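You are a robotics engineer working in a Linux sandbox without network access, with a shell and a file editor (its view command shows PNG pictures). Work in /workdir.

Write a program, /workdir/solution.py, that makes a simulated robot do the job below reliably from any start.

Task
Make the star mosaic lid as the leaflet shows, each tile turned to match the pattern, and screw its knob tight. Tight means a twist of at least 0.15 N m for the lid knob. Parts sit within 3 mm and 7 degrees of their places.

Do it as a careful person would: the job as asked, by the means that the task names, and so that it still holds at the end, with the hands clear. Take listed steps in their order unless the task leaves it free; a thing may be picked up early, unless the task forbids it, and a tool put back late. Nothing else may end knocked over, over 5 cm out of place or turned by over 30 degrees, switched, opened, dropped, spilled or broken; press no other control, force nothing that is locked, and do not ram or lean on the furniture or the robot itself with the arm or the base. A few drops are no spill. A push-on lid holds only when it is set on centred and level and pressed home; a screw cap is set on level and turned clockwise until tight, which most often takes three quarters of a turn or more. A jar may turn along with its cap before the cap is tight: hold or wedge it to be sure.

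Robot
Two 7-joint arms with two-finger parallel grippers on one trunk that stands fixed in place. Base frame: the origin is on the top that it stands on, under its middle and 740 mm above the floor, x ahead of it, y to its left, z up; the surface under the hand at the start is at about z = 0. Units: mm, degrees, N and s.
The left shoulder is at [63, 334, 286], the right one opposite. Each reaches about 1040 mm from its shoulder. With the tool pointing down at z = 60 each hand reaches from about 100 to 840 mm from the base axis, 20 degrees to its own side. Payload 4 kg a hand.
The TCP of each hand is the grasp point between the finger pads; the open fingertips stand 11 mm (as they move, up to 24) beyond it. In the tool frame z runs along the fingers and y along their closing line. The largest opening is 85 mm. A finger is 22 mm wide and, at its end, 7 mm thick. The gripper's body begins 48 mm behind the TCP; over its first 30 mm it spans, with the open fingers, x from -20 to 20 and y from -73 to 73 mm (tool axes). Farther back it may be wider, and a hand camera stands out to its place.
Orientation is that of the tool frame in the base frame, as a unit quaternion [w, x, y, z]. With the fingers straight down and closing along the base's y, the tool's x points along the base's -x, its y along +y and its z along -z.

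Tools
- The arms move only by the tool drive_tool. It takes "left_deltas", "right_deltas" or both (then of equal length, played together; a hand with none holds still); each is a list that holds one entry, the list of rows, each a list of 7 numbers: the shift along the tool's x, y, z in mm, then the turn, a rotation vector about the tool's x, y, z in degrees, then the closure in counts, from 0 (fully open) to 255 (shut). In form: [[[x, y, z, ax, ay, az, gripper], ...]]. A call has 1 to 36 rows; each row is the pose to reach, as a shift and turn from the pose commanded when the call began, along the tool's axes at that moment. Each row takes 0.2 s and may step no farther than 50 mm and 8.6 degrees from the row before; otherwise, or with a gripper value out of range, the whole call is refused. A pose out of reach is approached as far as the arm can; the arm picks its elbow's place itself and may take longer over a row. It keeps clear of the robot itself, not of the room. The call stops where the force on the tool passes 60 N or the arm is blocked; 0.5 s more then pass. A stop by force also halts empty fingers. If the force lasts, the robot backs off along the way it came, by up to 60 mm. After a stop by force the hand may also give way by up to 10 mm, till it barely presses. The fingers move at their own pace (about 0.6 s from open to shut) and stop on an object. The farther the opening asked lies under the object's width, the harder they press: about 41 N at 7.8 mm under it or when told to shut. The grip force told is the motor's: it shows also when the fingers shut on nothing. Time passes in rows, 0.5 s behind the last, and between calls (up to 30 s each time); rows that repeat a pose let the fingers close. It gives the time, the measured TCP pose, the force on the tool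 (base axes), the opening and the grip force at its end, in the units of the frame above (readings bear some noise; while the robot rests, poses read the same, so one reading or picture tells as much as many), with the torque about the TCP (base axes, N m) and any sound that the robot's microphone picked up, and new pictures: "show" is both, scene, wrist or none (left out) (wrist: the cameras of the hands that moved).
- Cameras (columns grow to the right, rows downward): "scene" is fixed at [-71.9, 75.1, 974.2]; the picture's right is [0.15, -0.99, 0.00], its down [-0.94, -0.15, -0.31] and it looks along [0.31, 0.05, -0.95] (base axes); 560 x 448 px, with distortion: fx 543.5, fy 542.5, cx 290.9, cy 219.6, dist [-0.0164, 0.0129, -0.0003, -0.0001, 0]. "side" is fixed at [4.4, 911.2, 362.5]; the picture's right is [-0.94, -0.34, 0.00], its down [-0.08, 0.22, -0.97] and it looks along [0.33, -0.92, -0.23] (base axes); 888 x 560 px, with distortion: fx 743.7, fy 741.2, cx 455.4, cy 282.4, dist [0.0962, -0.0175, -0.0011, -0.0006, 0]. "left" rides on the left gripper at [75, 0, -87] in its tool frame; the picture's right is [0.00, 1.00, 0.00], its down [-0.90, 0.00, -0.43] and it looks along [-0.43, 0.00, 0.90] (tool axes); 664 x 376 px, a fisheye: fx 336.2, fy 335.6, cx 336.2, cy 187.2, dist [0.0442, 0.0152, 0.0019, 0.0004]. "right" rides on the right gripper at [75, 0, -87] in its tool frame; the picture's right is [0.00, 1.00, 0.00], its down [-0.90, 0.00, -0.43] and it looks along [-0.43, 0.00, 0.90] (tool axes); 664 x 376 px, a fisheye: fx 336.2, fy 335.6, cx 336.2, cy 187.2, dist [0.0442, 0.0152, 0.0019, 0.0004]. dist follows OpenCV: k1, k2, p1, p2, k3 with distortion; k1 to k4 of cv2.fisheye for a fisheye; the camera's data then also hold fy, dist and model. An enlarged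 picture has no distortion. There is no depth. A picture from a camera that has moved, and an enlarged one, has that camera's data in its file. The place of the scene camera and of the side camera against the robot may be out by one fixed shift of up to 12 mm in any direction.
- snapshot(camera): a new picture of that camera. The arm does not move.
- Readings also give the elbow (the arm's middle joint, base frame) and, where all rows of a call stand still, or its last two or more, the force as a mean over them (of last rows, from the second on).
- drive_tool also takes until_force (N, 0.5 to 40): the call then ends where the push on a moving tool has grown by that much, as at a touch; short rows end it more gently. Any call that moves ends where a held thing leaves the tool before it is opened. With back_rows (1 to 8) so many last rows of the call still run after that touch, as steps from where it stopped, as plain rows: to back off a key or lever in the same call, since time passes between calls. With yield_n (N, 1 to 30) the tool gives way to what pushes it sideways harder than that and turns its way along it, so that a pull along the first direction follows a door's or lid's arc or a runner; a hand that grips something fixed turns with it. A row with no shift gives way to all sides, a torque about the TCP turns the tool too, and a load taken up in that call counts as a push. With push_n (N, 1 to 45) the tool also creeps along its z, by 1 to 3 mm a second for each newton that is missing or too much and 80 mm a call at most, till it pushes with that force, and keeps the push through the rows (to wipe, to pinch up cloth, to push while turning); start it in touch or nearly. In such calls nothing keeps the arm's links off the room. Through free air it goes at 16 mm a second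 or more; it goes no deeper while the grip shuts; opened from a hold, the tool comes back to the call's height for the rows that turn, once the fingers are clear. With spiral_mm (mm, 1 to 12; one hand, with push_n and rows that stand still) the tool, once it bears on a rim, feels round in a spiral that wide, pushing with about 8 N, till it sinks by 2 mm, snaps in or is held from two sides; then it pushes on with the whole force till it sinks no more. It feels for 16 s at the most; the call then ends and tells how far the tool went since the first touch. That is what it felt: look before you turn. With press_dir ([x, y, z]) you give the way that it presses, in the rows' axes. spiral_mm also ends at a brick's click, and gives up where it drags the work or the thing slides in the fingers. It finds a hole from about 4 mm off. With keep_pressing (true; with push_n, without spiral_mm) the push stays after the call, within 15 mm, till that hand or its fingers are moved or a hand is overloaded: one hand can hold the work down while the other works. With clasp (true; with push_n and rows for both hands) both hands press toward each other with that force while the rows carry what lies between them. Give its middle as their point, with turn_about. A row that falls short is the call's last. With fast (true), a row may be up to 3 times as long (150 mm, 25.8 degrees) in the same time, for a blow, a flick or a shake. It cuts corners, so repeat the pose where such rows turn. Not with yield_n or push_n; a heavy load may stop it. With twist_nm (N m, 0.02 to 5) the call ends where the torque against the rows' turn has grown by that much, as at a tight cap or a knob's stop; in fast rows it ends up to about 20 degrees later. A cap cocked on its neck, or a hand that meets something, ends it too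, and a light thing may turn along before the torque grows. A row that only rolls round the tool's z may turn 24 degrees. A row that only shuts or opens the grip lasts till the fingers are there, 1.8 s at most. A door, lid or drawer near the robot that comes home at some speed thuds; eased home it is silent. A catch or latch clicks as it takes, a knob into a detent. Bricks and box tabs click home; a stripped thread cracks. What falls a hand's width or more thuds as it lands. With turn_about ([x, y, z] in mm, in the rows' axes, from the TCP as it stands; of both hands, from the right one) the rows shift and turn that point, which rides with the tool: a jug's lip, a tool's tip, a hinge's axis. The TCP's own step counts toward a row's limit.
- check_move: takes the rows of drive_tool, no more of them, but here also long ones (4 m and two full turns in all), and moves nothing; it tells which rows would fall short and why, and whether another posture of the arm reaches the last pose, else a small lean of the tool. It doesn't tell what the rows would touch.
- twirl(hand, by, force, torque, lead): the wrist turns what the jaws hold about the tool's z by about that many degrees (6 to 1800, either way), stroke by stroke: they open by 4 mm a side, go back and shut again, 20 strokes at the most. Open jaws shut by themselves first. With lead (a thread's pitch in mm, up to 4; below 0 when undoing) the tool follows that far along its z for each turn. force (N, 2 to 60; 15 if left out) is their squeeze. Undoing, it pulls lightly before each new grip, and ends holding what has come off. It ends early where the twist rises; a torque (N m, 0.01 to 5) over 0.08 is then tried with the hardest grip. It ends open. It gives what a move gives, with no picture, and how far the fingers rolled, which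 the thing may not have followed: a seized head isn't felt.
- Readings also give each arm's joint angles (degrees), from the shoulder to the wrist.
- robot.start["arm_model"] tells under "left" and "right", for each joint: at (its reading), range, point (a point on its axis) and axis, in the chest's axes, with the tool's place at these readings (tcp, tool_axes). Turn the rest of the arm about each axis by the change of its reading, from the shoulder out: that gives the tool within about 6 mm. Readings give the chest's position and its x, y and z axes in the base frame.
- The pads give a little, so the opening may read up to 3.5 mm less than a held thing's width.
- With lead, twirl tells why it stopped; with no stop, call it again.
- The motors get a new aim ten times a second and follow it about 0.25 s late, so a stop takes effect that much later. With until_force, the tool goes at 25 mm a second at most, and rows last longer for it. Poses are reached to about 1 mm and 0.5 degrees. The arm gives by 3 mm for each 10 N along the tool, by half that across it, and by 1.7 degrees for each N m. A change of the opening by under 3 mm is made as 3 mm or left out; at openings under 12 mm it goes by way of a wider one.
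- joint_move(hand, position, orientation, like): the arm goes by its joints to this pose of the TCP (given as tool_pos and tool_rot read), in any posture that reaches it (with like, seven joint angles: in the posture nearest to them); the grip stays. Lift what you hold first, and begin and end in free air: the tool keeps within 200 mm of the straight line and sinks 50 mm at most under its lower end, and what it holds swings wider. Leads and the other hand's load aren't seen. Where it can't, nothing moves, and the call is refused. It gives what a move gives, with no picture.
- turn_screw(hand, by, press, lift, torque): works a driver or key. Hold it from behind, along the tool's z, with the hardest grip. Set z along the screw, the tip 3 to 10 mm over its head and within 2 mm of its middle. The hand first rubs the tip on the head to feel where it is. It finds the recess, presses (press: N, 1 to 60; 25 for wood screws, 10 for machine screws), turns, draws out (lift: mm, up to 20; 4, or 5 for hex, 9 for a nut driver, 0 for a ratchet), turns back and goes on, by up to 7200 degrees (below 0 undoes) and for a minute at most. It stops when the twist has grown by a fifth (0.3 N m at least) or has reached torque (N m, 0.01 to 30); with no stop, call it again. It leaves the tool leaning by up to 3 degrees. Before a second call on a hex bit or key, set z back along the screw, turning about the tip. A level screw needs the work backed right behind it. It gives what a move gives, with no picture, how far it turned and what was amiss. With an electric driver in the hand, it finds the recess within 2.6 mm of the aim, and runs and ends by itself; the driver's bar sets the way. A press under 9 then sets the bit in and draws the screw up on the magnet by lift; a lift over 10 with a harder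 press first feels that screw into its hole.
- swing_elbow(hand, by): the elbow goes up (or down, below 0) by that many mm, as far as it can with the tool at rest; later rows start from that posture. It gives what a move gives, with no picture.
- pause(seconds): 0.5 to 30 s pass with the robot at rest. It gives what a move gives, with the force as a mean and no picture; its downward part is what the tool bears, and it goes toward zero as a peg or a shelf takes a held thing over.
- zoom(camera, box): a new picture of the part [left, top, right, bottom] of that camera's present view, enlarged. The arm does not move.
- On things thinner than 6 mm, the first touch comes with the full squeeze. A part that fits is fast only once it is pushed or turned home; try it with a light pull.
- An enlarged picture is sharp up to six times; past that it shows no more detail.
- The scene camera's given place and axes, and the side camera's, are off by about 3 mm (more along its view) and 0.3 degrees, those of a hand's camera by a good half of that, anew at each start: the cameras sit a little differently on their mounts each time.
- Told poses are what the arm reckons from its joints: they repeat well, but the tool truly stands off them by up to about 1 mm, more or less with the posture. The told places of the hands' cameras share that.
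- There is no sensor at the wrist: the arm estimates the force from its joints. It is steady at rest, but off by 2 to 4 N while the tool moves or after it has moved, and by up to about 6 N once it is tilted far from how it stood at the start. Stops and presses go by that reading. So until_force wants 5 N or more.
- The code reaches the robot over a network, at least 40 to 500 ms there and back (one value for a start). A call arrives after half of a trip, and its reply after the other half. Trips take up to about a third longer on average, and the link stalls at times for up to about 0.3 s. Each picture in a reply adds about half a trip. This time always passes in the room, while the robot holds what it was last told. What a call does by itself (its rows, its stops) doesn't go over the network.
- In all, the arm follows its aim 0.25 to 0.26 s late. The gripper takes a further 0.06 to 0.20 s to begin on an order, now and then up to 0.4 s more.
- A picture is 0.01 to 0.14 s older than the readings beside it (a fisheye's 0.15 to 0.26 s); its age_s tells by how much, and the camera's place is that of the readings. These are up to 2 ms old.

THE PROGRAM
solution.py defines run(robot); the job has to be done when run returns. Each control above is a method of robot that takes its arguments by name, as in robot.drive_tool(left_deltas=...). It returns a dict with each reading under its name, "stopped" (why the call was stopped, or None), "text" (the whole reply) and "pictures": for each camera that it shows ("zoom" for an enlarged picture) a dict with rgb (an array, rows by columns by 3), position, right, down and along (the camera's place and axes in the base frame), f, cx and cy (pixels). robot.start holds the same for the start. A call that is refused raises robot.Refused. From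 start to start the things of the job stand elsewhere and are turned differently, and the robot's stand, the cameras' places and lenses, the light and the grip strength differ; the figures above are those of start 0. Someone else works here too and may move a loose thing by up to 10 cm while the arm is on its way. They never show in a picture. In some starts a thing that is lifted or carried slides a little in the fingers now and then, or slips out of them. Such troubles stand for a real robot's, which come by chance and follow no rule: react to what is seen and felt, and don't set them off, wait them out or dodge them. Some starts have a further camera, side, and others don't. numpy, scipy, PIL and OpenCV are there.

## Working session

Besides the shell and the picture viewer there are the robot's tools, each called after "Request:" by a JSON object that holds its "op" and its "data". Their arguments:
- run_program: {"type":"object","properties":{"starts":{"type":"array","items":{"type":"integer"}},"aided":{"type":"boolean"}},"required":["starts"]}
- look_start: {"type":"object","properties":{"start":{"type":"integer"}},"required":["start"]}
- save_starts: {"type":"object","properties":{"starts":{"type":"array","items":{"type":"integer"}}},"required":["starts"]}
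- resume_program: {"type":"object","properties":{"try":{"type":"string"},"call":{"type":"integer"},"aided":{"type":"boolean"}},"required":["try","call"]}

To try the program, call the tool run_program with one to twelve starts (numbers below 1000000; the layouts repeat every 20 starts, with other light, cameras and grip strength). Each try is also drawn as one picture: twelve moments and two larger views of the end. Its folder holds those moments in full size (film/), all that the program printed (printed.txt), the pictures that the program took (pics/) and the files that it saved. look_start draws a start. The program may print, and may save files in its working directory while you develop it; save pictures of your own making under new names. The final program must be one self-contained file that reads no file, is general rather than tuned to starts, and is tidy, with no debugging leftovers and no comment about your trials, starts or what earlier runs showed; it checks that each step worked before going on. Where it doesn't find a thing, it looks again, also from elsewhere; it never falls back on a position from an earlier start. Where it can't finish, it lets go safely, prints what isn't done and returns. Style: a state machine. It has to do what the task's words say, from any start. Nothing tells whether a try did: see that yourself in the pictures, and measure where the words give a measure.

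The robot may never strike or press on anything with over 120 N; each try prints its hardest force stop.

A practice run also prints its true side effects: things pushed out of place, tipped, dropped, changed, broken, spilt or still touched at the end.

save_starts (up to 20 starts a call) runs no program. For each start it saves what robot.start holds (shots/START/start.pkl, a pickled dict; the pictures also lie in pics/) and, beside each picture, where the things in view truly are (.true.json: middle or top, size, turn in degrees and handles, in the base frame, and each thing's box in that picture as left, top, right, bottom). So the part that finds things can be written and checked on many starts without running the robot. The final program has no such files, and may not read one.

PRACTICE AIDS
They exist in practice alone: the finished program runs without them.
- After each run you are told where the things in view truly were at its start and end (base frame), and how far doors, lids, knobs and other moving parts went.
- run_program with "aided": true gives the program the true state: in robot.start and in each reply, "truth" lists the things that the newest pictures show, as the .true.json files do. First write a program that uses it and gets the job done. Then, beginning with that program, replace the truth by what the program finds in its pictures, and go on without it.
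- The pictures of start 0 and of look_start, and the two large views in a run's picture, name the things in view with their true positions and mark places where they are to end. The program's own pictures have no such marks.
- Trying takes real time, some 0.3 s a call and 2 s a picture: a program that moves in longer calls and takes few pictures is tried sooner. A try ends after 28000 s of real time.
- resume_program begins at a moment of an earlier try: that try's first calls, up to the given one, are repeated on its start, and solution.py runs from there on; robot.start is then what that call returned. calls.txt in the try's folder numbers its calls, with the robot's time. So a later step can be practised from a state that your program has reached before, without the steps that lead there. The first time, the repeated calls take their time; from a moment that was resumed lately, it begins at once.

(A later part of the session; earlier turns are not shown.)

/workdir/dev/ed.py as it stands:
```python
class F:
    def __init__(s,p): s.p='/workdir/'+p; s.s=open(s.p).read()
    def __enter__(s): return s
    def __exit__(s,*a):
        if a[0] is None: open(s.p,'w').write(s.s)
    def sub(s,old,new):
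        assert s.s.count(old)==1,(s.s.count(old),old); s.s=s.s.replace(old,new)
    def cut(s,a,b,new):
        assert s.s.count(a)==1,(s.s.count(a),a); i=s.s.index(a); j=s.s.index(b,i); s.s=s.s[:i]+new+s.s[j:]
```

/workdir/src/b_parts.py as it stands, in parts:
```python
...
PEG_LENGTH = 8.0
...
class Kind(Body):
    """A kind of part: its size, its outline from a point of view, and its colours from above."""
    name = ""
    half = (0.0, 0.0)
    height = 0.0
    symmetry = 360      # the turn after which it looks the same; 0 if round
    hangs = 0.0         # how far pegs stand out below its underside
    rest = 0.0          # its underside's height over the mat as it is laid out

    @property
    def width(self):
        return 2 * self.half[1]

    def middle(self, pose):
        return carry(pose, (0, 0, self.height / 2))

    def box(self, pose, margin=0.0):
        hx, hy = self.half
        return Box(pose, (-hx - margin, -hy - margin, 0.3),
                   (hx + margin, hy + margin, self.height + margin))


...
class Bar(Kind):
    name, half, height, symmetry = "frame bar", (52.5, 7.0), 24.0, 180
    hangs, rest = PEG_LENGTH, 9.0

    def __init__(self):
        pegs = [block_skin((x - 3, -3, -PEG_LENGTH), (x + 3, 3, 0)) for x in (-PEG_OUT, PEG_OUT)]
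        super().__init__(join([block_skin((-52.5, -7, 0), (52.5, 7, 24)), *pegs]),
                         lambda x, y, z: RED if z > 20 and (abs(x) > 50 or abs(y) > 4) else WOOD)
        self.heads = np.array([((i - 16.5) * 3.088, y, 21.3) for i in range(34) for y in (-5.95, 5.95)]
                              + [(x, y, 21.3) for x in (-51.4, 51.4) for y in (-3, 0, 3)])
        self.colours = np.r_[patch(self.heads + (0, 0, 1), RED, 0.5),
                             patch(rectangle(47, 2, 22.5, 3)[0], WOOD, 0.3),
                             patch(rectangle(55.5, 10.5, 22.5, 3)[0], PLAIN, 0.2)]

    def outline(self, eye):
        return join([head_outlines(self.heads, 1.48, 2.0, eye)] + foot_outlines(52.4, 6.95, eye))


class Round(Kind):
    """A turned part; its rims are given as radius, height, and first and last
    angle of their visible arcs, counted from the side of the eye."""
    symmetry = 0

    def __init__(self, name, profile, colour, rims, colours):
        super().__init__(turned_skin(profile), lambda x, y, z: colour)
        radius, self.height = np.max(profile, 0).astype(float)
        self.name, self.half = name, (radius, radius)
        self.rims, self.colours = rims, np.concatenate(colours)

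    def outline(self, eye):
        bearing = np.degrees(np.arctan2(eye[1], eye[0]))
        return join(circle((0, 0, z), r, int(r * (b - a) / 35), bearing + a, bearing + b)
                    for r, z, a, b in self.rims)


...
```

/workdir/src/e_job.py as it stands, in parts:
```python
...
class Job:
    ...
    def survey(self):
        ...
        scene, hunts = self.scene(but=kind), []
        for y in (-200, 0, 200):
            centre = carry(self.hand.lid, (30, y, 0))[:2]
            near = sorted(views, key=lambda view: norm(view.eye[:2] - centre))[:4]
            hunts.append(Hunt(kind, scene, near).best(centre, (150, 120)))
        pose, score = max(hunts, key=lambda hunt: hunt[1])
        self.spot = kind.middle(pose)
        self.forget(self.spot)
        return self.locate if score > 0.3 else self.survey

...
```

```bash
cd /workdir; sed -n 331,640p src/e_job.py; cat dev/wrap.py; cat dev/seq.sh
```

```text
        self.count("grasping", 8)
        grip = self.choose_grip(self.part, self.scene())
        if grip is None:
            return self.rescue
        top = hand.pose[2, 3]
        if not hand.take(*grip, kind.width, self.slot.depth + 30):
            hand.open_to(kind.width + 16)
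            hand.rise(top)
            return self.hand_over if self.other.holds else self.survey
        if self.other.holds:
            self.other.note(self.robot.pause(seconds=0.5))
            self.other.let_go(18, back=60)
            self.other.park(260)
        return self.bring

    # ------------------------------------------------------------ placing

    def tool_at(self, offset):
        """The tool's pose with the held part at this offset from its place,
        raised if the fingertips would touch what lies under them."""
        lid, slot = self.hand.lid, self.slot
        pose = shifted(slot.pose, offset) @ inv(self.hand.hold)
        lowest = min(box.corners()[:, 2].min() for box in finger_boxes(pose, slot.kind.width))
        return lid @ shifted(pose, (0, 0, max(0, slot.floor + 0.8 - lowest)))

    def bring(self):
        """Carries the part over its place, and sees how it sits in the fingers."""
        hand, slot, kind = self.hand, self.slot, self.slot.kind
        self.count("placing", 14)
        hover = self.tool_at((*slot.path[0][:2], CARRY_HEIGHT + kind.hangs - slot.pose[2, 3]))
        hand.rise(hover[2, 3])
        hand.move(hover, 25.0)
        view = hand.look()
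        view.blocks = finger_boxes(hand.pose, hand.width + 1) + view.blocks[2:]
        hand.hold = inv(hand.pose) @ fit_held(view, kind, hand.pose, hand.hold)
        self.follow_lid(view, [kind.box(hand.pose @ hand.hold, 1.5)])
        return self.insert if hand.hold[2, 2] < -0.95 else self.set_down

    def insert(self):
        """Leads the part along its path, feeling its way. Further tries aim a little aside."""
        hand, slot = self.hand, self.slot
        attempt = self.tries["placing", slot.name]
        aside = carry(level(0, 0, 0, 90 * attempt), (0.9 * (attempt > 2), 0, 0))
        stops = [self.tool_at(offset + aside) for offset in slot.path]
        hand.align(shifted(stops[0], (0, 0, max(0, hand.pose[2, 3] - stops[0][2, 3]))), 0.8, 3)
        if hand.feel(stops[0][:3, 3] - hand.pose[:3, 3], 2.0):
            return self.bring if attempt % 4 else self.set_down
        hand.align(stops[0])
        for start, end in zip(stops, stops[1:]):
            by = end[:3, 3] - start[:3, 3]
            if end is stops[-1] and by[2] < -0.5:
                hand.feel(by - (0, 0, 1 + 0.3 * slot.push), force=slot.push)
            elif norm(by) > 0.1 and hand.feel(by) and by[2] < -0.5:
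                break
        if slot.kind not in (POINT, CORNER) and hand.pose[2, 3] - stops[-1][2, 3] > 2:
            down = hand.way_to(shifted(hand.pose, (0, 0, -1)))[:3]
            hand.drive(np.zeros(6), rests=3, push_n=slot.push, spiral_mm=2 + (attempt > 1), press_dir=down.tolist())
        if hand.pose[2, 3] - stops[-1][2, 3] > 2.8 and attempt % 6:
            return self.bring
        if slot.kind is KNOB:
            return self.screw
        hand.let_go(7)
        return self.check

    def screw(self):
        """Turns the knob down until the twist stops it, and again until it turns no farther."""
        hand = self.hand
        hand.holds = None
        for _ in range(8):
            reply = hand.note(self.robot.twirl(hand=hand.side, by=640, force=20, torque=KNOB_TWIST, lead=KNOB_LEAD))
            self.tight = bool(reply["stopped"]) and reply["fingers rolled"] < 60
            hand.open_to(KNOB.width + 12)
            if self.tight:
                break
            hand.align(frame(self.tool_at((0, 0, 0))[:3, 3], hand.pose[:3, :3]), 0.6, 2)
        return self.check

    def is_placed(self, view, slot):
        """Whether the view shows the part in its place. A new point tile has to leave its gap."""
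        lid, new = self.hand.lid, slot is self.slot
        aside = 2.0 if new else 3.0
        steps = (-3.3, -1.6, 0, 1.6, 3.3)
        pose, edges, colours = fit_part(view, slot.kind, around(lid @ slot.rest, steps, steps), (2,) * 6,
                                        self.placed_boxes(lid, slot),
                                        favour=lambda pose: 0.1 * slot.admits(inv(lid) @ pose, aside))
        if new and slot.kind is POINT and not self.tries["nudging", slot.name]:
            if norm((inv(lid) @ pose - slot.rest)[:2, 3]) > 1.8:
                return False
        return edges > 0.5 and colours > (0.75 if new else 0.6) and slot.admits(inv(lid) @ pose, aside)

    def check(self):
        """Looks, from more sides if in doubt, whether the new part is in place,
        and the tiles before it too as long as the frame is open."""
        hand, slot = self.hand, self.slot
        self.count("checking", 10)
        hand.rise(hand.lid[2, 3] + LOOK_HEIGHT)
        hand.open_to(OPEN)
        is_open = any(each.kind is BAR for each in self.todo)
        doubted = [slot] + [each for each in self.done if is_open and each.kind in (POINT, CORNER)]
        yaw = yaw_of(inv(hand.lid) @ hand.pose)
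        for turn in (0, 120, 240):
            hand.go(hand.lid @ upright(0, 0, LOOK_HEIGHT + 10, yaw + turn))
            view = hand.look()
            self.follow_lid(view, [slot.kind.box(hand.lid @ slot.pose, 3)])
            view.blocks.append(Box(hand.lid, (-2.5, -2.5, 0), (2.5, 2.5, STUD_HEIGHT * (slot.kind is not KNOB))))
            doubted = [each for each in doubted if not self.is_placed(view, each)]
            if not doubted:
                break
        if slot not in doubted and (self.tight or slot.kind is not KNOB):
            self.done.append(self.todo.pop(0))
        self.todo[:0] = [each for each in self.done if each in doubted]
        self.done = [each for each in self.done if each not in doubted]
        if doubted or slot in self.todo:
            self.spot = self.slot.kind.middle(hand.lid @ self.slot.pose)
            return self.locate
        return self.seek if self.todo else None

    # ------------------------------------------------------------ troubles

    def back_off(self):
        """After a move that was stopped or refused."""
        self.count("moving", 5)
        hand = self.hand
        hand.rise(hand.pose[2, 3] + 30)
        if hand.lid is None or self.other.lid is None:
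            return self.find_blank
        if self.other.holds:
            return self.hand_over
        return self.carry_on() if hand.holds else self.survey

    def recover(self):
        """After a slip: both hands make way for the search."""
        self.count("holding", 6)
        if self.hand.holds:
            self.other.let_go(18, back=60)
        if not self.other.is_near(upright(400, self.other.sign * 520, 290), 50, 360):
            self.other.park(260)
        if self.hand.holds:
            return self.carry_on()
        return self.check if norm((self.hand.lid @ self.slot.pose)[:2, 3] - self.spot[:2]) < 8 else self.locate

    def locate(self):
        """Looks from all round the spot for a part that may lie any way up."""
        self.count("locating", 14)
        slot, kind = self.slot, self.slot.kind
        hand = self.use(self.hand_for(self.spot))
        hand.rise(hand.lid[2, 3] + LOOK_HEIGHT)
        hand.open_to(OPEN)
        views, yaw = [], yaw_of(hand.pose)
        for turn in (0, 90, 180, 270):
            with suppress(Obstructed):
                hand.fly(upright(*self.spot[:2], hand.lid[2, 3] + 115, yaw + turn) @ level(-10, 0, 0))
                views.append(hand.look(wide=True))
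        if len(views) < 2:
            return self.survey
        self.part, score = Hunt(kind, self.scene(), views).best(self.spot[:2], (100, 100))
        if score < 0.3:
            return self.survey
        way, self.spot = norm(kind.middle(self.part) - self.spot), kind.middle(self.part)
        return self.locate if way > 60 else self.remedy()

    def remedy(self):
        """The state that suits the way in which the part lies."""
        slot, kind, lid = self.slot, self.slot.kind, self.hand.lid
        in_lid, nudges = inv(lid) @ self.part, self.tries["nudging", slot.name]
        if nudges >= 2 and slot.admits(in_lid, 2.2, 2.5, 7) and (self.tight or kind is not KNOB):
            self.done.append(self.todo.pop(0))
            return self.seek if self.todo else None
        if kind is KNOB and slot.admits(in_lid, 4, 7, 12):
            return self.screw_again
        reach = (20, 3 if nudges else 9, 35) if kind in (POINT, CORNER) else (4, 5, 15)
        if slot.admits(in_lid, *reach) and nudges < 4:
            return self.nudge
        self.forget(self.spot)
        standing = level(*self.spot[:2], self.mat_z() + kind.rest, yaw_of(self.part))
        stands = uprightness(kind, self.part) > 0.98 and norm(kind.middle(standing) - self.spot) < 3
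        if stands and not self.is_on_lid(standing) and self.tries["looking", slot.name] % 4 < 3:
            self.sightings[kind].insert(0, standing)
            return self.seek
        return self.rescue

    def nudge(self):
        """Presses on a part that lies near its place, and slides it there."""
        hand, slot, kind = self.hand, self.slot, self.slot.kind
        self.count("nudging", 4)
        middle, goal = kind.middle(self.part), kind.middle(hand.lid @ slot.rest)
        by = level(*goal[:2], 0, slot.turn_from(inv(hand.lid) @ self.part)) @ level(*-middle[:2], 0)
        beside_stud = 11.0 * (kind in (CENTRE, COLLAR))
        touch = upright(*middle + (0, 0, kind.height / 2), yaw_of(hand.pose)) @ level(0, beside_stud, 0)
        hand.slide(touch, by, slot.push)
        return self.check

    def screw_again(self):
        hand = self.hand
        self.count("nudging", 4)
        hand.open_to(KNOB.width + 16)
        pick, knob = self.choose_grip(level(*hand.lid[:2, 3], self.part[2, 3]))
        return self.screw if hand.take(pick, knob, KNOB.width, 40) else self.check

    def rescue(self):
        """Takes a part that lies awry or hemmed in, by whatever grip is free."""
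        self.count("picking up", 10)
        kind = self.slot.kind
        self.spot = kind.middle(self.part)
        hand = self.use(self.hand_for(self.spot))
        options = [option for option in plan_rescue(kind, self.part, self.scene())
                   if hand.ease(option[0]) > 0 and hand.crowding(option[0]) < 20]
        misses = self.tries["missing", self.slot.name]
        if not options or misses % 3 == 2:
            return self.drag_free
        pick, width, opening = options[min(3 * misses, len(options) - 1)]
        hand.rise(hand.lid[2, 3] + LOOK_HEIGHT)
        hand.go(shifted(pick @ level(0, 0, -25), (0, 0, 45)))
        hand.open_to(opening)
        if hand.take(pick, self.part, width, 25):
            return self.carry_on()
        hand.open_to(opening)
        self.count("missing", 8)
        return self.locate

    def drag_free(self):
        """Drags a part that offers no grip to where it does; or else a little way,
        first toward its higher side, which frees a wedged tile."""
        hand, kind = self.hand, self.slot.kind
        self.count("missing", 8)
        way = plan_escape(kind, self.part, self.scene())
        if way is None:
            axis = max(self.part[:3, :3].T, key=lambda axis: abs(axis[2]))
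            downhill = np.degrees(np.arctan2(axis[1] * axis[2], axis[0] * axis[2]))
            way = carry(level(0, 0, 0, downhill + 135 * (self.count("dragging", 8) - 1)), (-8, 0, 0))
        skin = carry(self.part, kind.skin)
        top = skin[norm(skin[:, :2] - self.spot[:2], axis=1) < 8, 2].max()
        hand.slide(upright(*self.spot[:2], top, yaw_of(hand.pose)), frame(way), TOUCH_FORCE)
        self.spot = self.spot + way
        return self.locate

    def carry_on(self):
        """The state that suits the way in which the part is held."""
        hold = self.hand.hold
        if self.slot.kind is BAR and is_held_upright(hold):
            return self.bring
        return self.hand_over if self.slot.kind is BAR and is_held_by_end(hold) else self.set_down

    def set_down(self):
        """Puts the held part on a free spot of the mat, as near to upright as it will go."""
        self.count("setting down", 8)
        hand, kind, scene = self.hand, self.slot.kind, self.scene()
        angle, _ = best_lean(kind, hand.hold)
        part, gripper = carry(hand.hold, kind.skin[:400]), gripper_skin(hand.width, hand.width + 14)
        options = []
        for x, y, yaw in product(range(-40, 101, 20), range(-260, 141, 15), range(0, 360, 45)):
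            pose = hand.lid @ upright(x, y, 0, yaw) @ lean(angle) @ frame(-kind.middle(hand.hold))
            pose = shifted(pose, (0, 0, self.mat_z() - carry(pose, part)[:, 2].min()))
            crowding = sum(scene.clearance(carry(pose, part), margin).min() < -1 for margin in (8, 16, 24))
            bumps = scene.clearance(carry(pose, gripper), 5).min() < carry(pose, gripper)[:, 2].min() - self.mat_z() - 1
            turn, wrist = hand.turn_between(hand.pose, hand.wrist, pose)
            cost = (300 * crowding + 1000 * bumps + 20 * max(60 - hand.ease(pose), 0) + 500 * max(-pose[0, 2] - 0.1, 0)
                    + norm(pose[:3, 3] - hand.pose[:3, 3]) + abs(turn) / 3 + 2 * max(abs(wrist) - 120, 0))
            options.append((cost, pose))
        options.sort(key=lambda option: option[0])
        _, target = options[10 * self.tries["moving", self.slot.name]]
        lift = BLANK_THICKNESS + CARRY_HEIGHT
        hand.rise(hand.pose[2, 3] + self.mat_z() + lift - carry(hand.pose, part)[:, 2].min())
        hand.move(shifted(target, (0, 0, lift)), 25.0)
        if not hand.feel((0, 0, 8 - lift), 3.0):
            hand.feel((0, 0, -14), force=7.0)
        self.spot = kind.middle(hand.pose @ hand.hold)
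        hand.let_go(14, back=30)
        return self.locate

    def hand_over(self):
        """Turns a bar that is held on its side upright, and offers it to the other hand."""
        self.count("handing over", 5)
        giver = self.use(self.other if self.other.holds else self.hand)
        y, z = np.array([0, 0, np.sign(giver.hold[1, 2])]), np.array([0, -giver.sign, 0])
        offer = giver.lid @ frame(OFFER, np.column_stack([np.cross(y, z), y, z]))
        giver.fly(offer @ frame((0, 0, -giver.hold[2, 3])), 250)
        giver.note(self.robot.pause(seconds=0.5))
        bar = giver.pose @ giver.hold
        self.sightings[BAR].insert(0, level(*bar[:3, 3], yaw_of(bar)))
        self.hand = self.other
        return self.seek

    def finish(self):
        """Lets go of what is still held, clears the hands away and tells what is not done."""
        self.tries.clear()
        for hand in (self.hand, self.other):
            with suppress(Slipped, Obstructed, self.robot.Refused):
                if hand.holds:
                    self.hand = hand
                    self.set_down()
            with suppress(Slipped, Obstructed, self.robot.Refused):
                hand.park()
        missing = [slot.name for slot in self.todo] or ([] if self.tight else ["knob's tightening"])
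        if missing:
            print("Not done:", ", ".join(missing))


def run(robot):
    Job(robot).run()


# ================= development wrapper =================
import pickle as _pk, time as _time, traceback as _tb
np.set_printoptions(precision=2, suppress=True, linewidth=200)
class _Spy:
    def __init__(s, robot):
        s._r = robot; s.start = robot.start; s.Refused = robot.Refused; s.n = 0; s.pic = 0; s.rec = []
        s.rec.append(('start', {}, s._strip(robot.start)))
    def _strip(s, o):
        d = dict(o); d['pictures'] = {}
        for k, p in (o.get('pictures') or {}).items():
            q = dict(p); q['rgb'] = cv2.imencode('.png', np.ascontiguousarray(p['rgb'][:, :, ::-1]), [cv2.IMWRITE_PNG_COMPRESSION, 1])[1]; d['pictures'][k] = q
        return d
    def __getattr__(s, name):
        f = getattr(s._r, name)
        def call(**kw):
            try: o = f(**kw)
            except s.Refused as e:
                _log(f'  REFUSED {name} {e}'); raise
            s.n += 1
            s.rec.append((name, kw, s._strip(o)))
            side = 'left' if 'left_deltas' in kw or kw.get('hand') == 'left' else 'right'
            if name == 'drive_tool':
                rows = kw[side + '_deltas'][0]
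                opts = {k: v for k, v in kw.items() if 'deltas' not in k}
                _log(f"  #{s.n} t={o['clock']} {side[0]} n={len(rows)} d={np.round(rows[-1], 1).tolist()} {opts or ''} -> p={o[side + '_tool_pos']} F={o[side + '_wrist_force']} w={o[side + '_gripper_width']} j={np.round(o[side + '_joint angles']).astype(int).tolist()}" + (f" STOP {o['stopped']}" if o['stopped'] else '') + (f" SOUND {o['sound']}" if o.get('sound') else ''))
                if 'spiral_mm' in kw: _log('  TEXT ' + ' | '.join(l for l in o['text'].split('\n') if not l.startswith(('left_', 'right_', 'chest', 'clock', 'truth')))[:600])
            elif name == 'joint_move': _log(f"  #{s.n} t={o['clock']} {side[0]} JOINT -> p={o[side + '_tool_pos']} j={np.round(o[side + '_joint angles']).astype(int).tolist()} like={np.round(kw.get('like', 0)).astype(int).tolist()} {o['stopped'] or ''}")
            elif name in ('zoom', 'snapshot'): _log(f'  #{s.n} {name} {kw.get("camera")}')
            elif name != 'pause': _log(f"  #{s.n} {name} {kw} -> " + ' | '.join(l for l in o['text'].split('\n') if not l.startswith(('left' if side == 'right' else 'right', 'chest'))))
            extra = {k for k in set(o) - _KEYS - set(s.start) if not any(w in k for w in ('allow', 'mean force', 'times;', 'stopped in'))}
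            if extra: _log(f'  KEYS { {k: o[k] for k in extra} }')
            return o
        return call
_KEYS = {'truth', 'taken'}
_lines = []
def _log(t): _lines.append(t)
_job = [None]
def _rel(pose):
    j = _job[0]
    return untwist(inv(j.hand.lid) @ pose) if j is not None and j.hand.lid is not None else untwist(pose)
_fit_part = fit_part
def fit_part(view, kind, guesses, *a, **k):
    r = _fit_part(view, kind, guesses, *a, **k)
    _log(f'  fit {kind.name} n={len(guesses)} lid:{_rel(r[0])} vs guess:{untwist(inv(guesses[len(guesses) // 2]) @ r[0])} e={r[1]:.2f} c={r[2]:.2f}')
    return r
_search = search
def search(view, colours, *a, **k):
    r = _search(view, colours, *a, **k)
    name = [q.name for q in KINDS if q.colours is colours]
    if r: _log(f'  search {name} ' + ' '.join(f'{m:.2f}@{_rel(p)[[0, 1, 5]].round().astype(int).tolist()}' for m, p in r[:6]))
    return r
_snaps = []
_RESUME = None
def _snap(s):
    return _pk.loads(_pk.dumps(dict(hands={h.side: dict(lid=h.lid, mount=h.mount, cast=h.cast, closure=h.closure, holds=h.holds, hold=h.hold) for h in (s.left, s.right)}, side=s.hand.side, k=len(s.done),
        done=[q.name for q in s.done], todo=[q.name for q in s.todo], tries=dict(s.tries),
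        sightings={q.name: list(v) for q, v in s.sightings.items()}, attrs={a: v for a, v in vars(s).items() if a not in ('robot', 'left', 'right', 'hand', 'todo', 'done', 'sightings', 'tries') and isinstance(v, (np.ndarray, float, int, bool, type(None), dict, list, str))})))
def _restore(s, st):
    for h in (s.left, s.right): vars(h).update(st['hands'][h.side])
    s.hand = getattr(s, st['side'])
    if 'done' in st:
        by = {q.name: q for q in s.todo}
        s.done, s.todo = [by[n] for n in st['done']], [by[n] for n in st['todo']]
        s.tries.update(st['tries'])
    else:
        s.done, s.todo = s.todo[:st['k']], s.todo[st['k']:]
        s.hand.hold = st['attrs'].pop('hold')
        s.racks = [s.hand.lid @ level(x, 205, -3, 90) for x in (-55, 3, 61, 119)]
    for q in KINDS: s.sightings[q] = st['sightings'][q.name]
    vars(s).update(st['attrs'])
def _trace(name):
    f = getattr(Job, name)
    def g(self, *a, **k):
        if not a and not k: _snaps.append((self.robot.n, name, _snap(self)))
        _log(f'{name.upper()} {self.todo[0].name if self.todo else ""}')
        try: return f(self, *a, **k)
        except BaseException as e:
            _log(f'  RAISED {type(e).__name__} {e}'); raise
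    g.__name__ = name
    setattr(Job, name, g)
for _n in 'find_blank survey seek grasp recover bring insert check screw finish nudge drag_free locate back_off screw_again rescue set_down hand_over'.split():
    if hasattr(Job, _n): _trace(_n)
_cal = Job.calibrate
def _calibrate(self, hand, lid):
    r = _cal(self, hand, lid)
    _log(f'  calibrated {hand.side} {r}' + (f' lid={untwist(hand.lid)} E={untwist(hand.mount)} cast={hand.cast}' if r else ''))
    return r
Job.calibrate = _calibrate
_fo = fit_outline
def fit_outline(view, outline, guess, *a, **k):
    r = _fo(view, outline, guess, *a, **k)
    if getattr(outline, '__name__', '') == 'lid_outline': _log(f'  lid moved {untwist(inv(guess[0]) @ r[0][0])} e={r[0][1]:.2f}')
    return r
_best = Hunt.best
def _best2(h, centre, half):
    t = _time.time(); r = _best(h, centre, half)
    _log(f'  hunt {h.kind.name} about {np.round(centre)} mid={h.kind.middle(r[0])} x={r[0][:3, 0]} up={r[0][:3, 2]} score={r[1]:.2f} ({_time.time() - t:.1f}s)')
    _hunts.append((_job[0].robot.n, h.kind.name, r[0], r[1]))
    return r
Hunt.best = _best2
_hunts = []
_plan = plan_rescue
def plan_rescue(kind, part, scene):
    t = _time.time(); r = _plan(kind, part, scene)
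    _log(f'  rescue options {len(r)} ({_time.time() - t:.1f}s)' + ''.join(f'\n    opt p={p[:3, 3]} z={p[:3, 2]} y={p[:3, 1]} w={w} o={o} hold={untwist(inv(p) @ part)}' for p, w, o in r[:2]))
    return r
_looks = []
_look = Hand.look
def _look2(h, *a, **k):
    v = _look(h, *a, **k); j = _job[0]
    _looks.append(dict(n=j.robot.n, state=_snaps[-1][1].upper() if _snaps else '', side=h.side, pose=h.pose, width=h.width, lid=h.lid, cam=h.pose @ h.mount, cast=h.cast, k=len(j.done), hold=h.hold, part=j.part, spot=j.spot))
    return v
Hand.look = _look2
def run(robot, save=True):
    spy = _Spy(robot); t = _time.time()
    try:
        if _RESUME:
            for side in ('left', 'right'): spy.start.setdefault('pictures', {}).setdefault(side, dict(position=[0, 0, 0], right=[1, 0, 0], down=[0, 1, 0], along=[0, 0, 1]))
        j = _job[0] = Job(spy)
        if _RESUME:
            spy.n = _RESUME[0]; spy.rec += [('skip', {}, {'pictures': {}})] * spy.n
            _restore(j, _RESUME[2]); j.find_blank = getattr(j, _RESUME[1])
        j.run()
    except Exception:
        _log(_tb.format_exc()); print(_tb.format_exc()[-600:])
    finally:
        if save:
            open('log.txt', 'w').write('\n'.join(_lines) + '\n')
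            _pk.dump(spy.rec, open('rec.pkl', 'wb')); _pk.dump(_snaps, open('snaps.pkl', 'wb')); _pk.dump(_looks, open('looks.pkl', 'wb')); _pk.dump(_hunts, open('hunts.pkl', 'wb'))
        print('calls', spy.n, 'real', round(_time.time() - t), {k: v for k, v in _job[0].tries.items() if v > 1})
#!/bin/bash
for d in /workdir/runs/$1*; do echo -n "$(basename $d): "; grep -E "^[A-Z]|RAISED|passed its limit|was blocked" $d/log.txt | sed -E 's/^([A-Z_]+) .*/\1/; s/.*RAISED ([A-Za-z]+).*/!\1/; s/.*(passed its limit|was blocked).*/!FORCE/' | tr '\n' ' ' | sed -E 's/SEEK GRASP BRING INSERT (SCREW )?CHECK /./g; s/FIND_BLANK SURVEY //; s/SEEK GRASP BRING !Slipped RECOVER/ !slip/g; s/  +/ /g' | cut -c1-${W:-600}; echo; done
```

```bash
cd /workdir; PYTHONPATH=dev python3 - <<'E'
from ed import F
with F('src/b_parts.py') as f:
    f.sub("""    rest = 0.0          # its underside's height over the mat as it is laid out
""","""    rest = 0.0          # its underside's height over the mat as it is laid out
    proof = 0.3         # the score from which a hunt for it counts as a find
""")
    f.sub("    hangs, rest = PEG_LENGTH, 9.0\n","    hangs, rest, proof = PEG_LENGTH, 9.0, 0.22\n")
    f.sub("""    symmetry = 0

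    def __init__(self, name, profile""","""    symmetry, proof = 0, 0.4

    def __init__(self, name, profile""")
with F('src/e_job.py') as f:
    f.sub("if score > 0.3 else","if score > kind.proof else")
    f.sub("if score < 0.3:","if score < kind.proof:")
E
./build.sh; awk 'length>120' dev/clean.py
```

```text
1576 dev/clean.py
```

Request:
{"op": "run_program", "data": {"starts": [20,23,33,35,36,39,22,24,25,26]}}

```text
start 20: the program ran to its end; ended at 998 s after 478 calls; force stops 0; side effects: none; picture: runs/019_start20/film.png
truly, at the start (base frame, mm): frame bar middle [217.0, 330.0, 44.0], turned -90.0 degrees; frame bar middle [275.0, 330.0, 44.0], turned -90.0 degrees; frame bar middle [333.0, 330.0, 44.0], turned -90.0 degrees; frame bar middle [391.0, 330.0, 44.0], turned -90.0 degrees; centre tile middle [282.0, -68.0, 34.0], turned -90.0 degrees; point tile middle [212.0, 0.0, 34.0], turned 0.0 degrees; point tile middle [212.0, -136.0, 34.0], turned -90.0 degrees; point tile middle [282.0, -136.0, 34.0], turned 180.0 degrees; point tile middle [352.0, -68.0, 34.0], turned -90.0 degrees; corner tile middle [212.0, -68.0, 34.0], turned 90.0 degrees; corner tile middle [282.0, 0.0, 34.0], turned 0.0 degrees; corner tile middle [352.0, 0.0, 34.0], turned -90.0 degrees; corner tile middle [352.0, -136.0, 34.0], turned 0.0 degrees; wooden collar middle [407.0, 160.0, 32.0], turned -90.0 degrees; lid knob middle [407.0, 90.0, 36.0], turned -90.0 degrees; mosaic lid leaflet middle [583.0, 215.0, 133.0], turned -89.0 degrees
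truly, at the end (base frame, mm): frame bar middle [220.0, 117.0, 47.0], turned -89.0 degrees; frame bar middle [280.0, 72.0, 47.0], turned -179.0 degrees; frame bar middle [264.0, 178.0, 47.0], turned -179.0 degrees; frame bar middle [324.0, 133.0, 47.0], turned -89.0 degrees; centre tile middle [272.0, 125.0, 46.0], turned -90.0 degrees; point tile middle [272.0, 95.0, 46.0], turned -179.0 degrees; point tile middle [242.0, 125.0, 46.0], turned 90.0 degrees; point tile middle [272.0, 156.0, 46.0], turned 1.0 degrees; point tile middle [303.0, 125.0, 46.0], turned -89.0 degrees; corner tile middle [242.0, 95.0, 46.0], turned -179.0 degrees; corner tile middle [302.0, 155.0, 46.0], turned 1.0 degrees; corner tile middle [242.0, 155.0, 46.0], turned 91.0 degrees; corner tile middle [302.0, 95.0, 46.0], turned -89.0 degrees; wooden collar middle [272.0, 125.0, 58.0], turned -90.0 degrees; lid knob middle [272.0, 125.0, 72.0], turned -104.0 degrees; white tray middle [177.0, -685.0, 15.0], turned -90.0 degrees
calls 478 real 874 {}

start 23: the program ran to its end; ended at 1133 s after 522 calls; force stops 0; side effects: none; picture: runs/019_start23/film.png
truly, at the start (base frame, mm): frame bar middle [217.0, 230.0, 44.0], turned -90.0 degrees; frame bar middle [275.0, 230.0, 44.0], turned -90.0 degrees; frame bar middle [333.0, 230.0, 44.0], turned -90.0 degrees; frame bar middle [391.0, 230.0, 44.0], turned -90.0 degrees; centre tile middle [282.0, -168.0, 34.0], turned -90.0 degrees; point tile middle [212.0, -100.0, 34.0], turned 0.0 degrees; point tile middle [212.0, -236.0, 34.0], turned -90.0 degrees; point tile middle [282.0, -236.0, 34.0], turned -180.0 degrees; point tile middle [352.0, -168.0, 34.0], turned -90.0 degrees; corner tile middle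 [212.0, -168.0, 34.0], turned 90.0 degrees; corner tile middle [282.0, -100.0, 34.0], turned 0.0 degrees; corner tile middle [352.0, -100.0, 34.0], turned -90.0 degrees; corner tile middle [352.0, -236.0, 34.0], turned 0.0 degrees; wooden collar middle [407.0, 60.0, 32.0], turned -90.0 degrees; lid knob middle [407.0, -10.0, 36.0], turned -90.0 degrees; mosaic lid leaflet middle [592.0, 4.0, 133.0], turned -90.0 degrees
truly, at the end (base frame, mm): frame bar middle [219.0, 19.0, 47.0], turned -91.0 degrees; frame bar middle [279.0, -27.0, 47.0], turned 180.0 degrees; frame bar middle [265.0, 78.0, 47.0], turned 0.0 degrees; frame bar middle [325.0, 32.0, 47.0], turned -90.0 degrees; centre tile middle [272.0, 25.0, 46.0], turned -91.0 degrees; point tile middle [272.0, 56.0, 46.0], turned -1.0 degrees; point tile middle [242.0, 25.0, 46.0], turned 90.0 degrees; point tile middle [272.0, -5.0, 46.0], turned 180.0 degrees; point tile middle [302.0, 25.0, 46.0], turned -90.0 degrees; corner tile middle [242.0, 55.0, 46.0], turned 90.0 degrees; corner tile middle [302.0, 55.0, 46.0], turned -1.0 degrees; corner tile middle [242.0, -5.0, 46.0], turned 180.0 degrees; corner tile middle [302.0, -5.0, 46.0], turned -90.0 degrees; wooden collar middle [271.0, 26.0, 58.0], turned -91.0 degrees; lid knob middle [272.0, 25.0, 72.0], turned -101.0 degrees; white tray middle [177.0, -785.0, 15.0], turned -90.0 degrees
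calls 522 real 1015 {}

start 33: the program ran to its end; ended at 1443 s after 615 calls; force stops 0; side effects: none; picture: runs/019_start33/film.png
truly, at the start (base frame, mm): frame bar middle [217.0, 230.0, 44.0], turned -90.0 degrees; frame bar middle [275.0, 230.0, 44.0], turned -90.0 degrees; frame bar middle [333.0, 230.0, 44.0], turned -90.0 degrees; frame bar middle [391.0, 230.0, 44.0], turned -90.0 degrees; centre tile middle [282.0, -168.0, 34.0], turned -90.0 degrees; point tile middle [212.0, -100.0, 34.0], turned 0.0 degrees; point tile middle [212.0, -236.0, 34.0], turned -90.0 degrees; point tile middle [282.0, -236.0, 34.0], turned -180.0 degrees; point tile middle [352.0, -168.0, 34.0], turned -90.0 degrees; corner tile middle [212.0, -168.0, 34.0], turned 90.0 degrees; corner tile middle [282.0, -100.0, 34.0], turned 0.0 degrees; corner tile middle [352.0, -100.0, 34.0], turned -90.0 degrees; corner tile middle [352.0, -236.0, 34.0], turned 0.0 degrees; wooden collar middle [407.0, 60.0, 32.0], turned -90.0 degrees; lid knob middle [407.0, -10.0, 36.0], turned -90.0 degrees; mosaic lid leaflet middle [584.0, 93.0, 133.0], turned -91.0 degrees
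truly, at the end (base frame, mm): frame bar middle [217.0, 230.0, 44.0], turned -90.0 degrees; frame bar middle [325.0, 31.0, 47.0], turned -90.0 degrees; frame bar middle [333.0, 230.0, 44.0], turned -90.0 degrees; frame bar middle [266.0, 78.0, 47.0], turned 0.0 degrees; centre tile middle [272.0, 24.0, 46.0], turned -88.0 degrees; point tile middle [272.0, -7.0, 46.0], turned 180.0 degrees; point tile middle [241.0, 23.0, 46.0], turned 89.0 degrees; point tile middle [268.0, 56.0, 46.0], turned -1.0 degrees; point tile middle [303.0, 17.0, 46.0], turned -91.0 degrees; corner tile middle [212.0, -168.0, 34.0], turned 90.0 degrees; corner tile middle [301.0, 49.0, 46.0], turned 4.0 degrees; corner tile middle [352.0, -100.0, 34.0], turned -90.0 degrees; corner tile middle [352.0, -236.0, 34.0], turned 0.0 degrees; wooden collar middle [407.0, 60.0, 32.0], turned -90.0 degrees; lid knob middle [407.0, -10.0, 36.0], turned -90.0 degrees; white tray middle [177.0, -785.0, 15.0], turned -90.0 degrees
Giving up: missing failed for the far left corner tile
Not done: far left corner tile, far right corner tile, near left corner tile, near right corner tile, right bar, near bar, collar, knob
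calls 615 real 961 {}

start 35: the program ran to its end; ended at 1033 s after 509 calls; force stops 0; side effects: none; picture: runs/019_start35/film.png
truly, at the start (base frame, mm): frame bar middle [217.0, 280.0, 44.0], turned -90.0 degrees; frame bar middle [275.0, 280.0, 44.0], turned -90.0 degrees; frame bar middle [333.0, 280.0, 44.0], turned -90.0 degrees; frame bar middle [391.0, 280.0, 44.0], turned -90.0 degrees; centre tile middle [282.0, -118.0, 34.0], turned -90.0 degrees; point tile middle [212.0, -50.0, 34.0], turned 0.0 degrees; point tile middle [212.0, -186.0, 34.0], turned -90.0 degrees; point tile middle [282.0, -186.0, 34.0], turned -180.0 degrees; point tile middle [352.0, -118.0, 34.0], turned -90.0 degrees; corner tile middle [212.0, -118.0, 34.0], turned 90.0 degrees; corner tile middle [282.0, -50.0, 34.0], turned 0.0 degrees; corner tile middle [352.0, -50.0, 34.0], turned -90.0 degrees; corner tile middle [352.0, -186.0, 34.0], turned 0.0 degrees; wooden collar middle [407.0, 110.0, 32.0], turned -90.0 degrees; lid knob middle [407.0, 40.0, 36.0], turned -90.0 degrees; mosaic lid leaflet middle [597.0, 117.0, 133.0], turned -90.0 degrees
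truly, at the end (base frame, mm): frame bar middle [220.0, 68.0, 47.0], turned -89.0 degrees; frame bar middle [264.0, 128.0, 47.0], turned 1.0 degrees; frame bar middle [280.0, 23.0, 47.0], turned 1.0 degrees; frame bar middle [325.0, 83.0, 47.0], turned -89.0 degrees; centre tile middle [272.0, 75.0, 46.0], turned -90.0 degrees; point tile middle [272.0, 106.0, 46.0], turned 1.0 degrees; point tile middle [242.0, 75.0, 46.0], turned 91.0 degrees; point tile middle [272.0, 45.0, 46.0], turned -179.0 degrees; point tile middle [303.0, 76.0, 46.0], turned -89.0 degrees; corner tile middle [242.0, 105.0, 46.0], turned 91.0 degrees; corner tile middle [302.0, 106.0, 46.0], turned 1.0 degrees; corner tile middle [303.0, 46.0, 46.0], turned -89.0 degrees; corner tile middle [242.0, 45.0, 46.0], turned -180.0 degrees; wooden collar middle [272.0, 75.0, 58.0], turned -90.0 degrees; lid knob middle [272.0, 75.0, 72.0], turned -103.0 degrees; white tray middle [177.0, -735.0, 15.0], turned -90.0 degrees
calls 509 real 883 {}

start 36: the program ran to its end; ended at 1155 s after 533 calls; force stops 1, the hardest at 60 N; side effects: none; picture: runs/019_start36/film.png
truly, at the start (base frame, mm): frame bar middle [267.0, 180.0, 44.0], turned -90.0 degrees; frame bar middle [325.0, 180.0, 44.0], turned -90.0 degrees; frame bar middle [383.0, 180.0, 44.0], turned -90.0 degrees; frame bar middle [441.0, 180.0, 44.0], turned -90.0 degrees; centre tile middle [332.0, -218.0, 34.0], turned -90.0 degrees; point tile middle [262.0, -150.0, 34.0], turned 0.0 degrees; point tile middle [262.0, -286.0, 34.0], turned -90.0 degrees; point tile middle [332.0, -286.0, 34.0], turned -180.0 degrees; point tile middle [402.0, -218.0, 34.0], turned -90.0 degrees; corner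 tile middle [262.0, -218.0, 34.0], turned 90.0 degrees; corner tile middle [332.0, -150.0, 34.0], turned 0.0 degrees; corner tile middle [402.0, -150.0, 34.0], turned -90.0 degrees; corner tile middle [402.0, -286.0, 34.0], turned 0.0 degrees; wooden collar middle [457.0, 10.0, 32.0], turned -90.0 degrees; lid knob middle [457.0, -60.0, 36.0], turned -90.0 degrees; lid blank middle [322.0, -25.0, 50.0], turned -90.0 degrees
truly, at the end (base frame, mm): frame bar middle [270.0, -31.0, 47.0], turned -91.0 degrees; frame bar middle [329.0, -78.0, 47.0], turned -1.0 degrees; frame bar middle [316.0, 28.0, 47.0], turned 0.0 degrees; frame bar middle [375.0, -19.0, 47.0], turned -90.0 degrees; centre tile middle [322.0, -25.0, 46.0], turned -91.0 degrees; point tile middle [322.0, 5.0, 46.0], turned 0.0 degrees; point tile middle [292.0, -25.0, 46.0], turned 89.0 degrees; point tile middle [322.0, -55.0, 46.0], turned 179.0 degrees; point tile middle [353.0, -26.0, 46.0], turned -91.0 degrees; corner tile middle [292.0, -55.0, 46.0], turned 179.0 degrees; corner tile middle [353.0, 5.0, 46.0], turned -1.0 degrees; corner tile middle [292.0, 6.0, 46.0], turned 90.0 degrees; corner tile middle [352.0, -56.0, 46.0], turned -91.0 degrees; wooden collar middle [323.0, -25.0, 58.0], turned -91.0 degrees; lid knob middle [322.0, -25.0, 72.0], turned -100.0 degrees
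calls 533 real 997 {}

start 39: the program ran to its end; ended at 1210 s after 569 calls; force stops 0; side effects: none; picture: runs/019_start39/film.png
truly, at the start (base frame, mm): frame bar middle [217.0, 230.0, 44.0], turned -90.0 degrees; frame bar middle [275.0, 230.0, 44.0], turned -90.0 degrees; frame bar middle [333.0, 230.0, 44.0], turned -90.0 degrees; frame bar middle [391.0, 230.0, 44.0], turned -90.0 degrees; centre tile middle [282.0, -168.0, 34.0], turned -90.0 degrees; point tile middle [212.0, -100.0, 34.0], turned 0.0 degrees; point tile middle [212.0, -236.0, 34.0], turned -90.0 degrees; point tile middle [282.0, -236.0, 34.0], turned -180.0 degrees; point tile middle [352.0, -168.0, 34.0], turned -90.0 degrees; corner tile middle [212.0, -168.0, 34.0], turned 90.0 degrees; corner tile middle [282.0, -100.0, 34.0], turned 0.0 degrees; corner tile middle [352.0, -100.0, 34.0], turned -90.0 degrees; corner tile middle [352.0, -236.0, 34.0], turned 0.0 degrees; wooden collar middle [407.0, 60.0, 32.0], turned -90.0 degrees; lid knob middle [407.0, -10.0, 36.0], turned -90.0 degrees; mosaic lid leaflet middle [594.0, 39.0, 133.0], turned -92.0 degrees
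truly, at the end (base frame, mm): frame bar middle [220.0, 17.0, 47.0], turned 91.0 degrees; frame bar middle [264.0, 78.0, 47.0], turned 1.0 degrees; frame bar middle [325.0, 33.0, 47.0], turned -89.0 degrees; frame bar middle [280.0, -27.0, 47.0], turned -179.0 degrees; centre tile middle [272.0, 25.0, 46.0], turned -89.0 degrees; point tile middle [302.0, 26.0, 46.0], turned -89.0 degrees; point tile middle [272.0, -5.0, 46.0], turned -179.0 degrees; point tile middle [242.0, 25.0, 46.0], turned 91.0 degrees; point tile middle [272.0, 56.0, 46.0], turned 1.0 degrees; corner tile middle [242.0, 55.0, 46.0], turned 90.0 degrees; corner tile middle [302.0, 56.0, 46.0], turned 1.0 degrees; corner tile middle [303.0, -4.0, 46.0], turned -89.0 degrees; corner tile middle [242.0, -5.0, 46.0], turned -179.0 degrees; wooden collar middle [272.0, 25.0, 58.0], turned -90.0 degrees; lid knob middle [272.0, 25.0, 72.0], turned -102.0 degrees; white tray middle [177.0, -785.0, 15.0], turned -90.0 degrees
calls 569 real 1040 {}

start 22: the program ran to its end; ended at 1120 s after 503 calls; force stops 0; side effects: none; picture: runs/019_start22/film.png
truly, at the start (base frame, mm): frame bar middle [217.0, 180.0, 44.0], turned -90.0 degrees; frame bar middle [275.0, 180.0, 44.0], turned -90.0 degrees; frame bar middle [333.0, 180.0, 44.0], turned -90.0 degrees; frame bar middle [391.0, 180.0, 44.0], turned -90.0 degrees; centre tile middle [282.0, -218.0, 34.0], turned -90.0 degrees; point tile middle [212.0, -150.0, 34.0], turned 0.0 degrees; point tile middle [212.0, -286.0, 34.0], turned -90.0 degrees; point tile middle [282.0, -286.0, 34.0], turned -180.0 degrees; point tile middle [352.0, -218.0, 34.0], turned -90.0 degrees; corner tile middle [212.0, -218.0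, 34.0], turned 90.0 degrees; corner tile middle [282.0, -150.0, 34.0], turned 0.0 degrees; corner tile middle [352.0, -150.0, 34.0], turned -90.0 degrees; corner tile middle [352.0, -286.0, 34.0], turned 0.0 degrees; wooden collar middle [407.0, 10.0, 32.0], turned -90.0 degrees; lid knob middle [407.0, -60.0, 36.0], turned -90.0 degrees; mosaic lid leaflet middle [594.0, -11.0, 133.0], turned -88.0 degrees
truly, at the end (base frame, mm): frame bar middle [220.0, -32.0, 47.0], turned -90.0 degrees; frame bar middle [325.0, -17.0, 47.0], turned -90.0 degrees; frame bar middle [265.0, 28.0, 47.0], turned -179.0 degrees; frame bar middle [280.0, -78.0, 47.0], turned -180.0 degrees; centre tile middle [272.0, -25.0, 46.0], turned -90.0 degrees; point tile middle [272.0, 6.0, 46.0], turned 0.0 degrees; point tile middle [242.0, -25.0, 46.0], turned 90.0 degrees; point tile middle [273.0, -55.0, 46.0], turned -180.0 degrees; point tile middle [303.0, -25.0, 46.0], turned -89.0 degrees; corner tile middle [303.0, -55.0, 46.0], turned -90.0 degrees; corner tile middle [302.0, 5.0, 46.0], turned 1.0 degrees; corner tile middle [242.0, 5.0, 46.0], turned 90.0 degrees; corner tile middle [243.0, -55.0, 46.0], turned -179.0 degrees; wooden collar middle [272.0, -25.0, 58.0], turned -90.0 degrees; lid knob middle [272.0, -25.0, 72.0], turned -98.0 degrees
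calls 503 real 925 {}

start 24: the program ran to its end; ended at 983 s after 460 calls; force stops 0; side effects: none; picture: runs/019_start24/film.png
truly, at the start (base frame, mm): frame bar middle [267.0, 230.0, 44.0], turned -90.0 degrees; frame bar middle [325.0, 230.0, 44.0], turned -90.0 degrees; frame bar middle [383.0, 230.0, 44.0], turned -90.0 degrees; frame bar middle [441.0, 230.0, 44.0], turned -90.0 degrees; centre tile middle [332.0, -168.0, 34.0], turned -90.0 degrees; point tile middle [262.0, -100.0, 34.0], turned 0.0 degrees; point tile middle [262.0, -236.0, 34.0], turned -90.0 degrees; point tile middle [332.0, -236.0, 34.0], turned -180.0 degrees; point tile middle [402.0, -168.0, 34.0], turned -90.0 degrees; corner tile middle [262.0, -168.0, 34.0], turned 90.0 degrees; corner tile middle [332.0, -100.0, 34.0], turned 0.0 degrees; corner tile middle [402.0, -100.0, 34.0], turned -90.0 degrees; corner tile middle [402.0, -236.0, 34.0], turned 0.0 degrees; wooden collar middle [457.0, 60.0, 32.0], turned -90.0 degrees; lid knob middle [457.0, -10.0, 36.0], turned -90.0 degrees; lid blank middle [322.0, 25.0, 50.0], turned -90.0 degrees
truly, at the end (base frame, mm): frame bar middle [270.0, 17.0, 47.0], turned -90.0 degrees; frame bar middle [330.0, -28.0, 47.0], turned 1.0 degrees; frame bar middle [315.0, 78.0, 47.0], turned -179.0 degrees; frame bar middle [375.0, 33.0, 47.0], turned -90.0 degrees; centre tile middle [322.0, 25.0, 46.0], turned -90.0 degrees; point tile middle [292.0, 25.0, 46.0], turned 90.0 degrees; point tile middle [322.0, 56.0, 46.0], turned 1.0 degrees; point tile middle [322.0, -5.0, 46.0], turned -179.0 degrees; point tile middle [352.0, 25.0, 46.0], turned -90.0 degrees; corner tile middle [292.0,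 -5.0, 46.0], turned -179.0 degrees; corner tile middle [352.0, 56.0, 46.0], turned 0.0 degrees; corner tile middle [353.0, -5.0, 46.0], turned -89.0 degrees; corner tile middle [292.0, 55.0, 46.0], turned 91.0 degrees; wooden collar middle [323.0, 25.0, 58.0], turned -90.0 degrees; lid knob middle [322.0, 25.0, 72.0], turned -102.0 degrees; white tray middle [227.0, -785.0, 15.0], turned -90.0 degrees
calls 460 real 922 {}

start 25: the program ran to its end; ended at 933 s after 462 calls; force stops 0; side effects: none; picture: runs/019_start25/film.png
truly, at the start (base frame, mm): frame bar middle [267.0, 230.0, 44.0], turned -90.0 degrees; frame bar middle [325.0, 230.0, 44.0], turned -90.0 degrees; frame bar middle [383.0, 230.0, 44.0], turned -90.0 degrees; frame bar middle [441.0, 230.0, 44.0], turned -90.0 degrees; centre tile middle [332.0, -168.0, 34.0], turned -90.0 degrees; point tile middle [262.0, -100.0, 34.0], turned 0.0 degrees; point tile middle [262.0, -236.0, 34.0], turned -90.0 degrees; point tile middle [332.0, -236.0, 34.0], turned -180.0 degrees; point tile middle [402.0, -168.0, 34.0], turned -90.0 degrees; corner tile middle [262.0, -168.0, 34.0], turned 90.0 degrees; corner tile middle [332.0, -100.0, 34.0], turned 0.0 degrees; corner tile middle [402.0, -100.0, 34.0], turned -90.0 degrees; corner tile middle [402.0, -236.0, 34.0], turned 0.0 degrees; wooden collar middle [457.0, 60.0, 32.0], turned -90.0 degrees; lid knob middle [457.0, -10.0, 36.0], turned -90.0 degrees; lid blank middle [322.0, 25.0, 50.0], turned -90.0 degrees
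truly, at the end (base frame, mm): frame bar middle [270.0, 17.0, 47.0], turned -89.0 degrees; frame bar middle [314.0, 78.0, 47.0], turned 1.0 degrees; frame bar middle [330.0, -27.0, 47.0], turned 1.0 degrees; frame bar middle [375.0, 33.0, 47.0], turned -89.0 degrees; centre tile middle [323.0, 25.0, 46.0], turned -90.0 degrees; point tile middle [323.0, -5.0, 46.0], turned -179.0 degrees; point tile middle [293.0, 25.0, 46.0], turned 90.0 degrees; point tile middle [322.0, 55.0, 46.0], turned 1.0 degrees; point tile middle [353.0, 25.0, 46.0], turned -89.0 degrees; corner tile middle [293.0, -5.0, 46.0], turned -180.0 degrees; corner tile middle [352.0, 55.0, 46.0], turned 1.0 degrees; corner tile middle [292.0, 55.0, 46.0], turned 91.0 degrees; corner tile middle [353.0, -5.0, 46.0], turned -89.0 degrees; wooden collar middle [322.0, 25.0, 58.0], turned -90.0 degrees; lid knob middle [322.0, 25.0, 72.0], turned -103.0 degrees; white tray middle [227.0, -785.0, 15.0], turned -90.0 degrees
calls 462 real 875 {}

start 26: the program ran to its end; ended at 967 s after 481 calls; force stops 0; side effects: none; picture: runs/019_start26/film.png
truly, at the start (base frame, mm): frame bar middle [217.0, 230.0, 44.0], turned -90.0 degrees; frame bar middle [275.0, 230.0, 44.0], turned -90.0 degrees; frame bar middle [333.0, 230.0, 44.0], turned -90.0 degrees; frame bar middle [391.0, 230.0, 44.0], turned -90.0 degrees; centre tile middle [282.0, -168.0, 34.0], turned -90.0 degrees; point tile middle [212.0, -100.0, 34.0], turned 0.0 degrees; point tile middle [212.0, -236.0, 34.0], turned -90.0 degrees; point tile middle [282.0, -236.0, 34.0], turned -180.0 degrees; point tile middle [352.0, -168.0, 34.0], turned -90.0 degrees; corner tile middle [212.0, -168.0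, 34.0], turned 90.0 degrees; corner tile middle [282.0, -100.0, 34.0], turned 0.0 degrees; corner tile middle [352.0, -100.0, 34.0], turned -90.0 degrees; corner tile middle [352.0, -236.0, 34.0], turned 0.0 degrees; wooden collar middle [407.0, 60.0, 32.0], turned -90.0 degrees; lid knob middle [407.0, -10.0, 36.0], turned -90.0 degrees; mosaic lid leaflet middle [598.0, -5.0, 133.0], turned -90.0 degrees
truly, at the end (base frame, mm): frame bar middle [219.0, 18.0, 47.0], turned -90.0 degrees; frame bar middle [279.0, -27.0, 47.0], turned -180.0 degrees; frame bar middle [265.0, 78.0, 47.0], turned -180.0 degrees; frame bar middle [325.0, 33.0, 47.0], turned -90.0 degrees; centre tile middle [272.0, 25.0, 46.0], turned -90.0 degrees; point tile middle [242.0, 25.0, 46.0], turned 90.0 degrees; point tile middle [271.0, 56.0, 46.0], turned 0.0 degrees; point tile middle [272.0, -5.0, 46.0], turned -180.0 degrees; point tile middle [302.0, 25.0, 46.0], turned -90.0 degrees; corner tile middle [241.0, 56.0, 46.0], turned 90.0 degrees; corner tile middle [302.0, -5.0, 46.0], turned -90.0 degrees; corner tile middle [302.0, 56.0, 46.0], turned 0.0 degrees; corner tile middle [242.0, -5.0, 46.0], turned -180.0 degrees; wooden collar middle [272.0, 26.0, 58.0], turned -90.0 degrees; lid knob middle [272.0, 25.0, 72.0], turned -104.0 degrees; white tray middle [177.0, -785.0, 15.0], turned -90.0 degrees
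calls 481 real 884 {}
```

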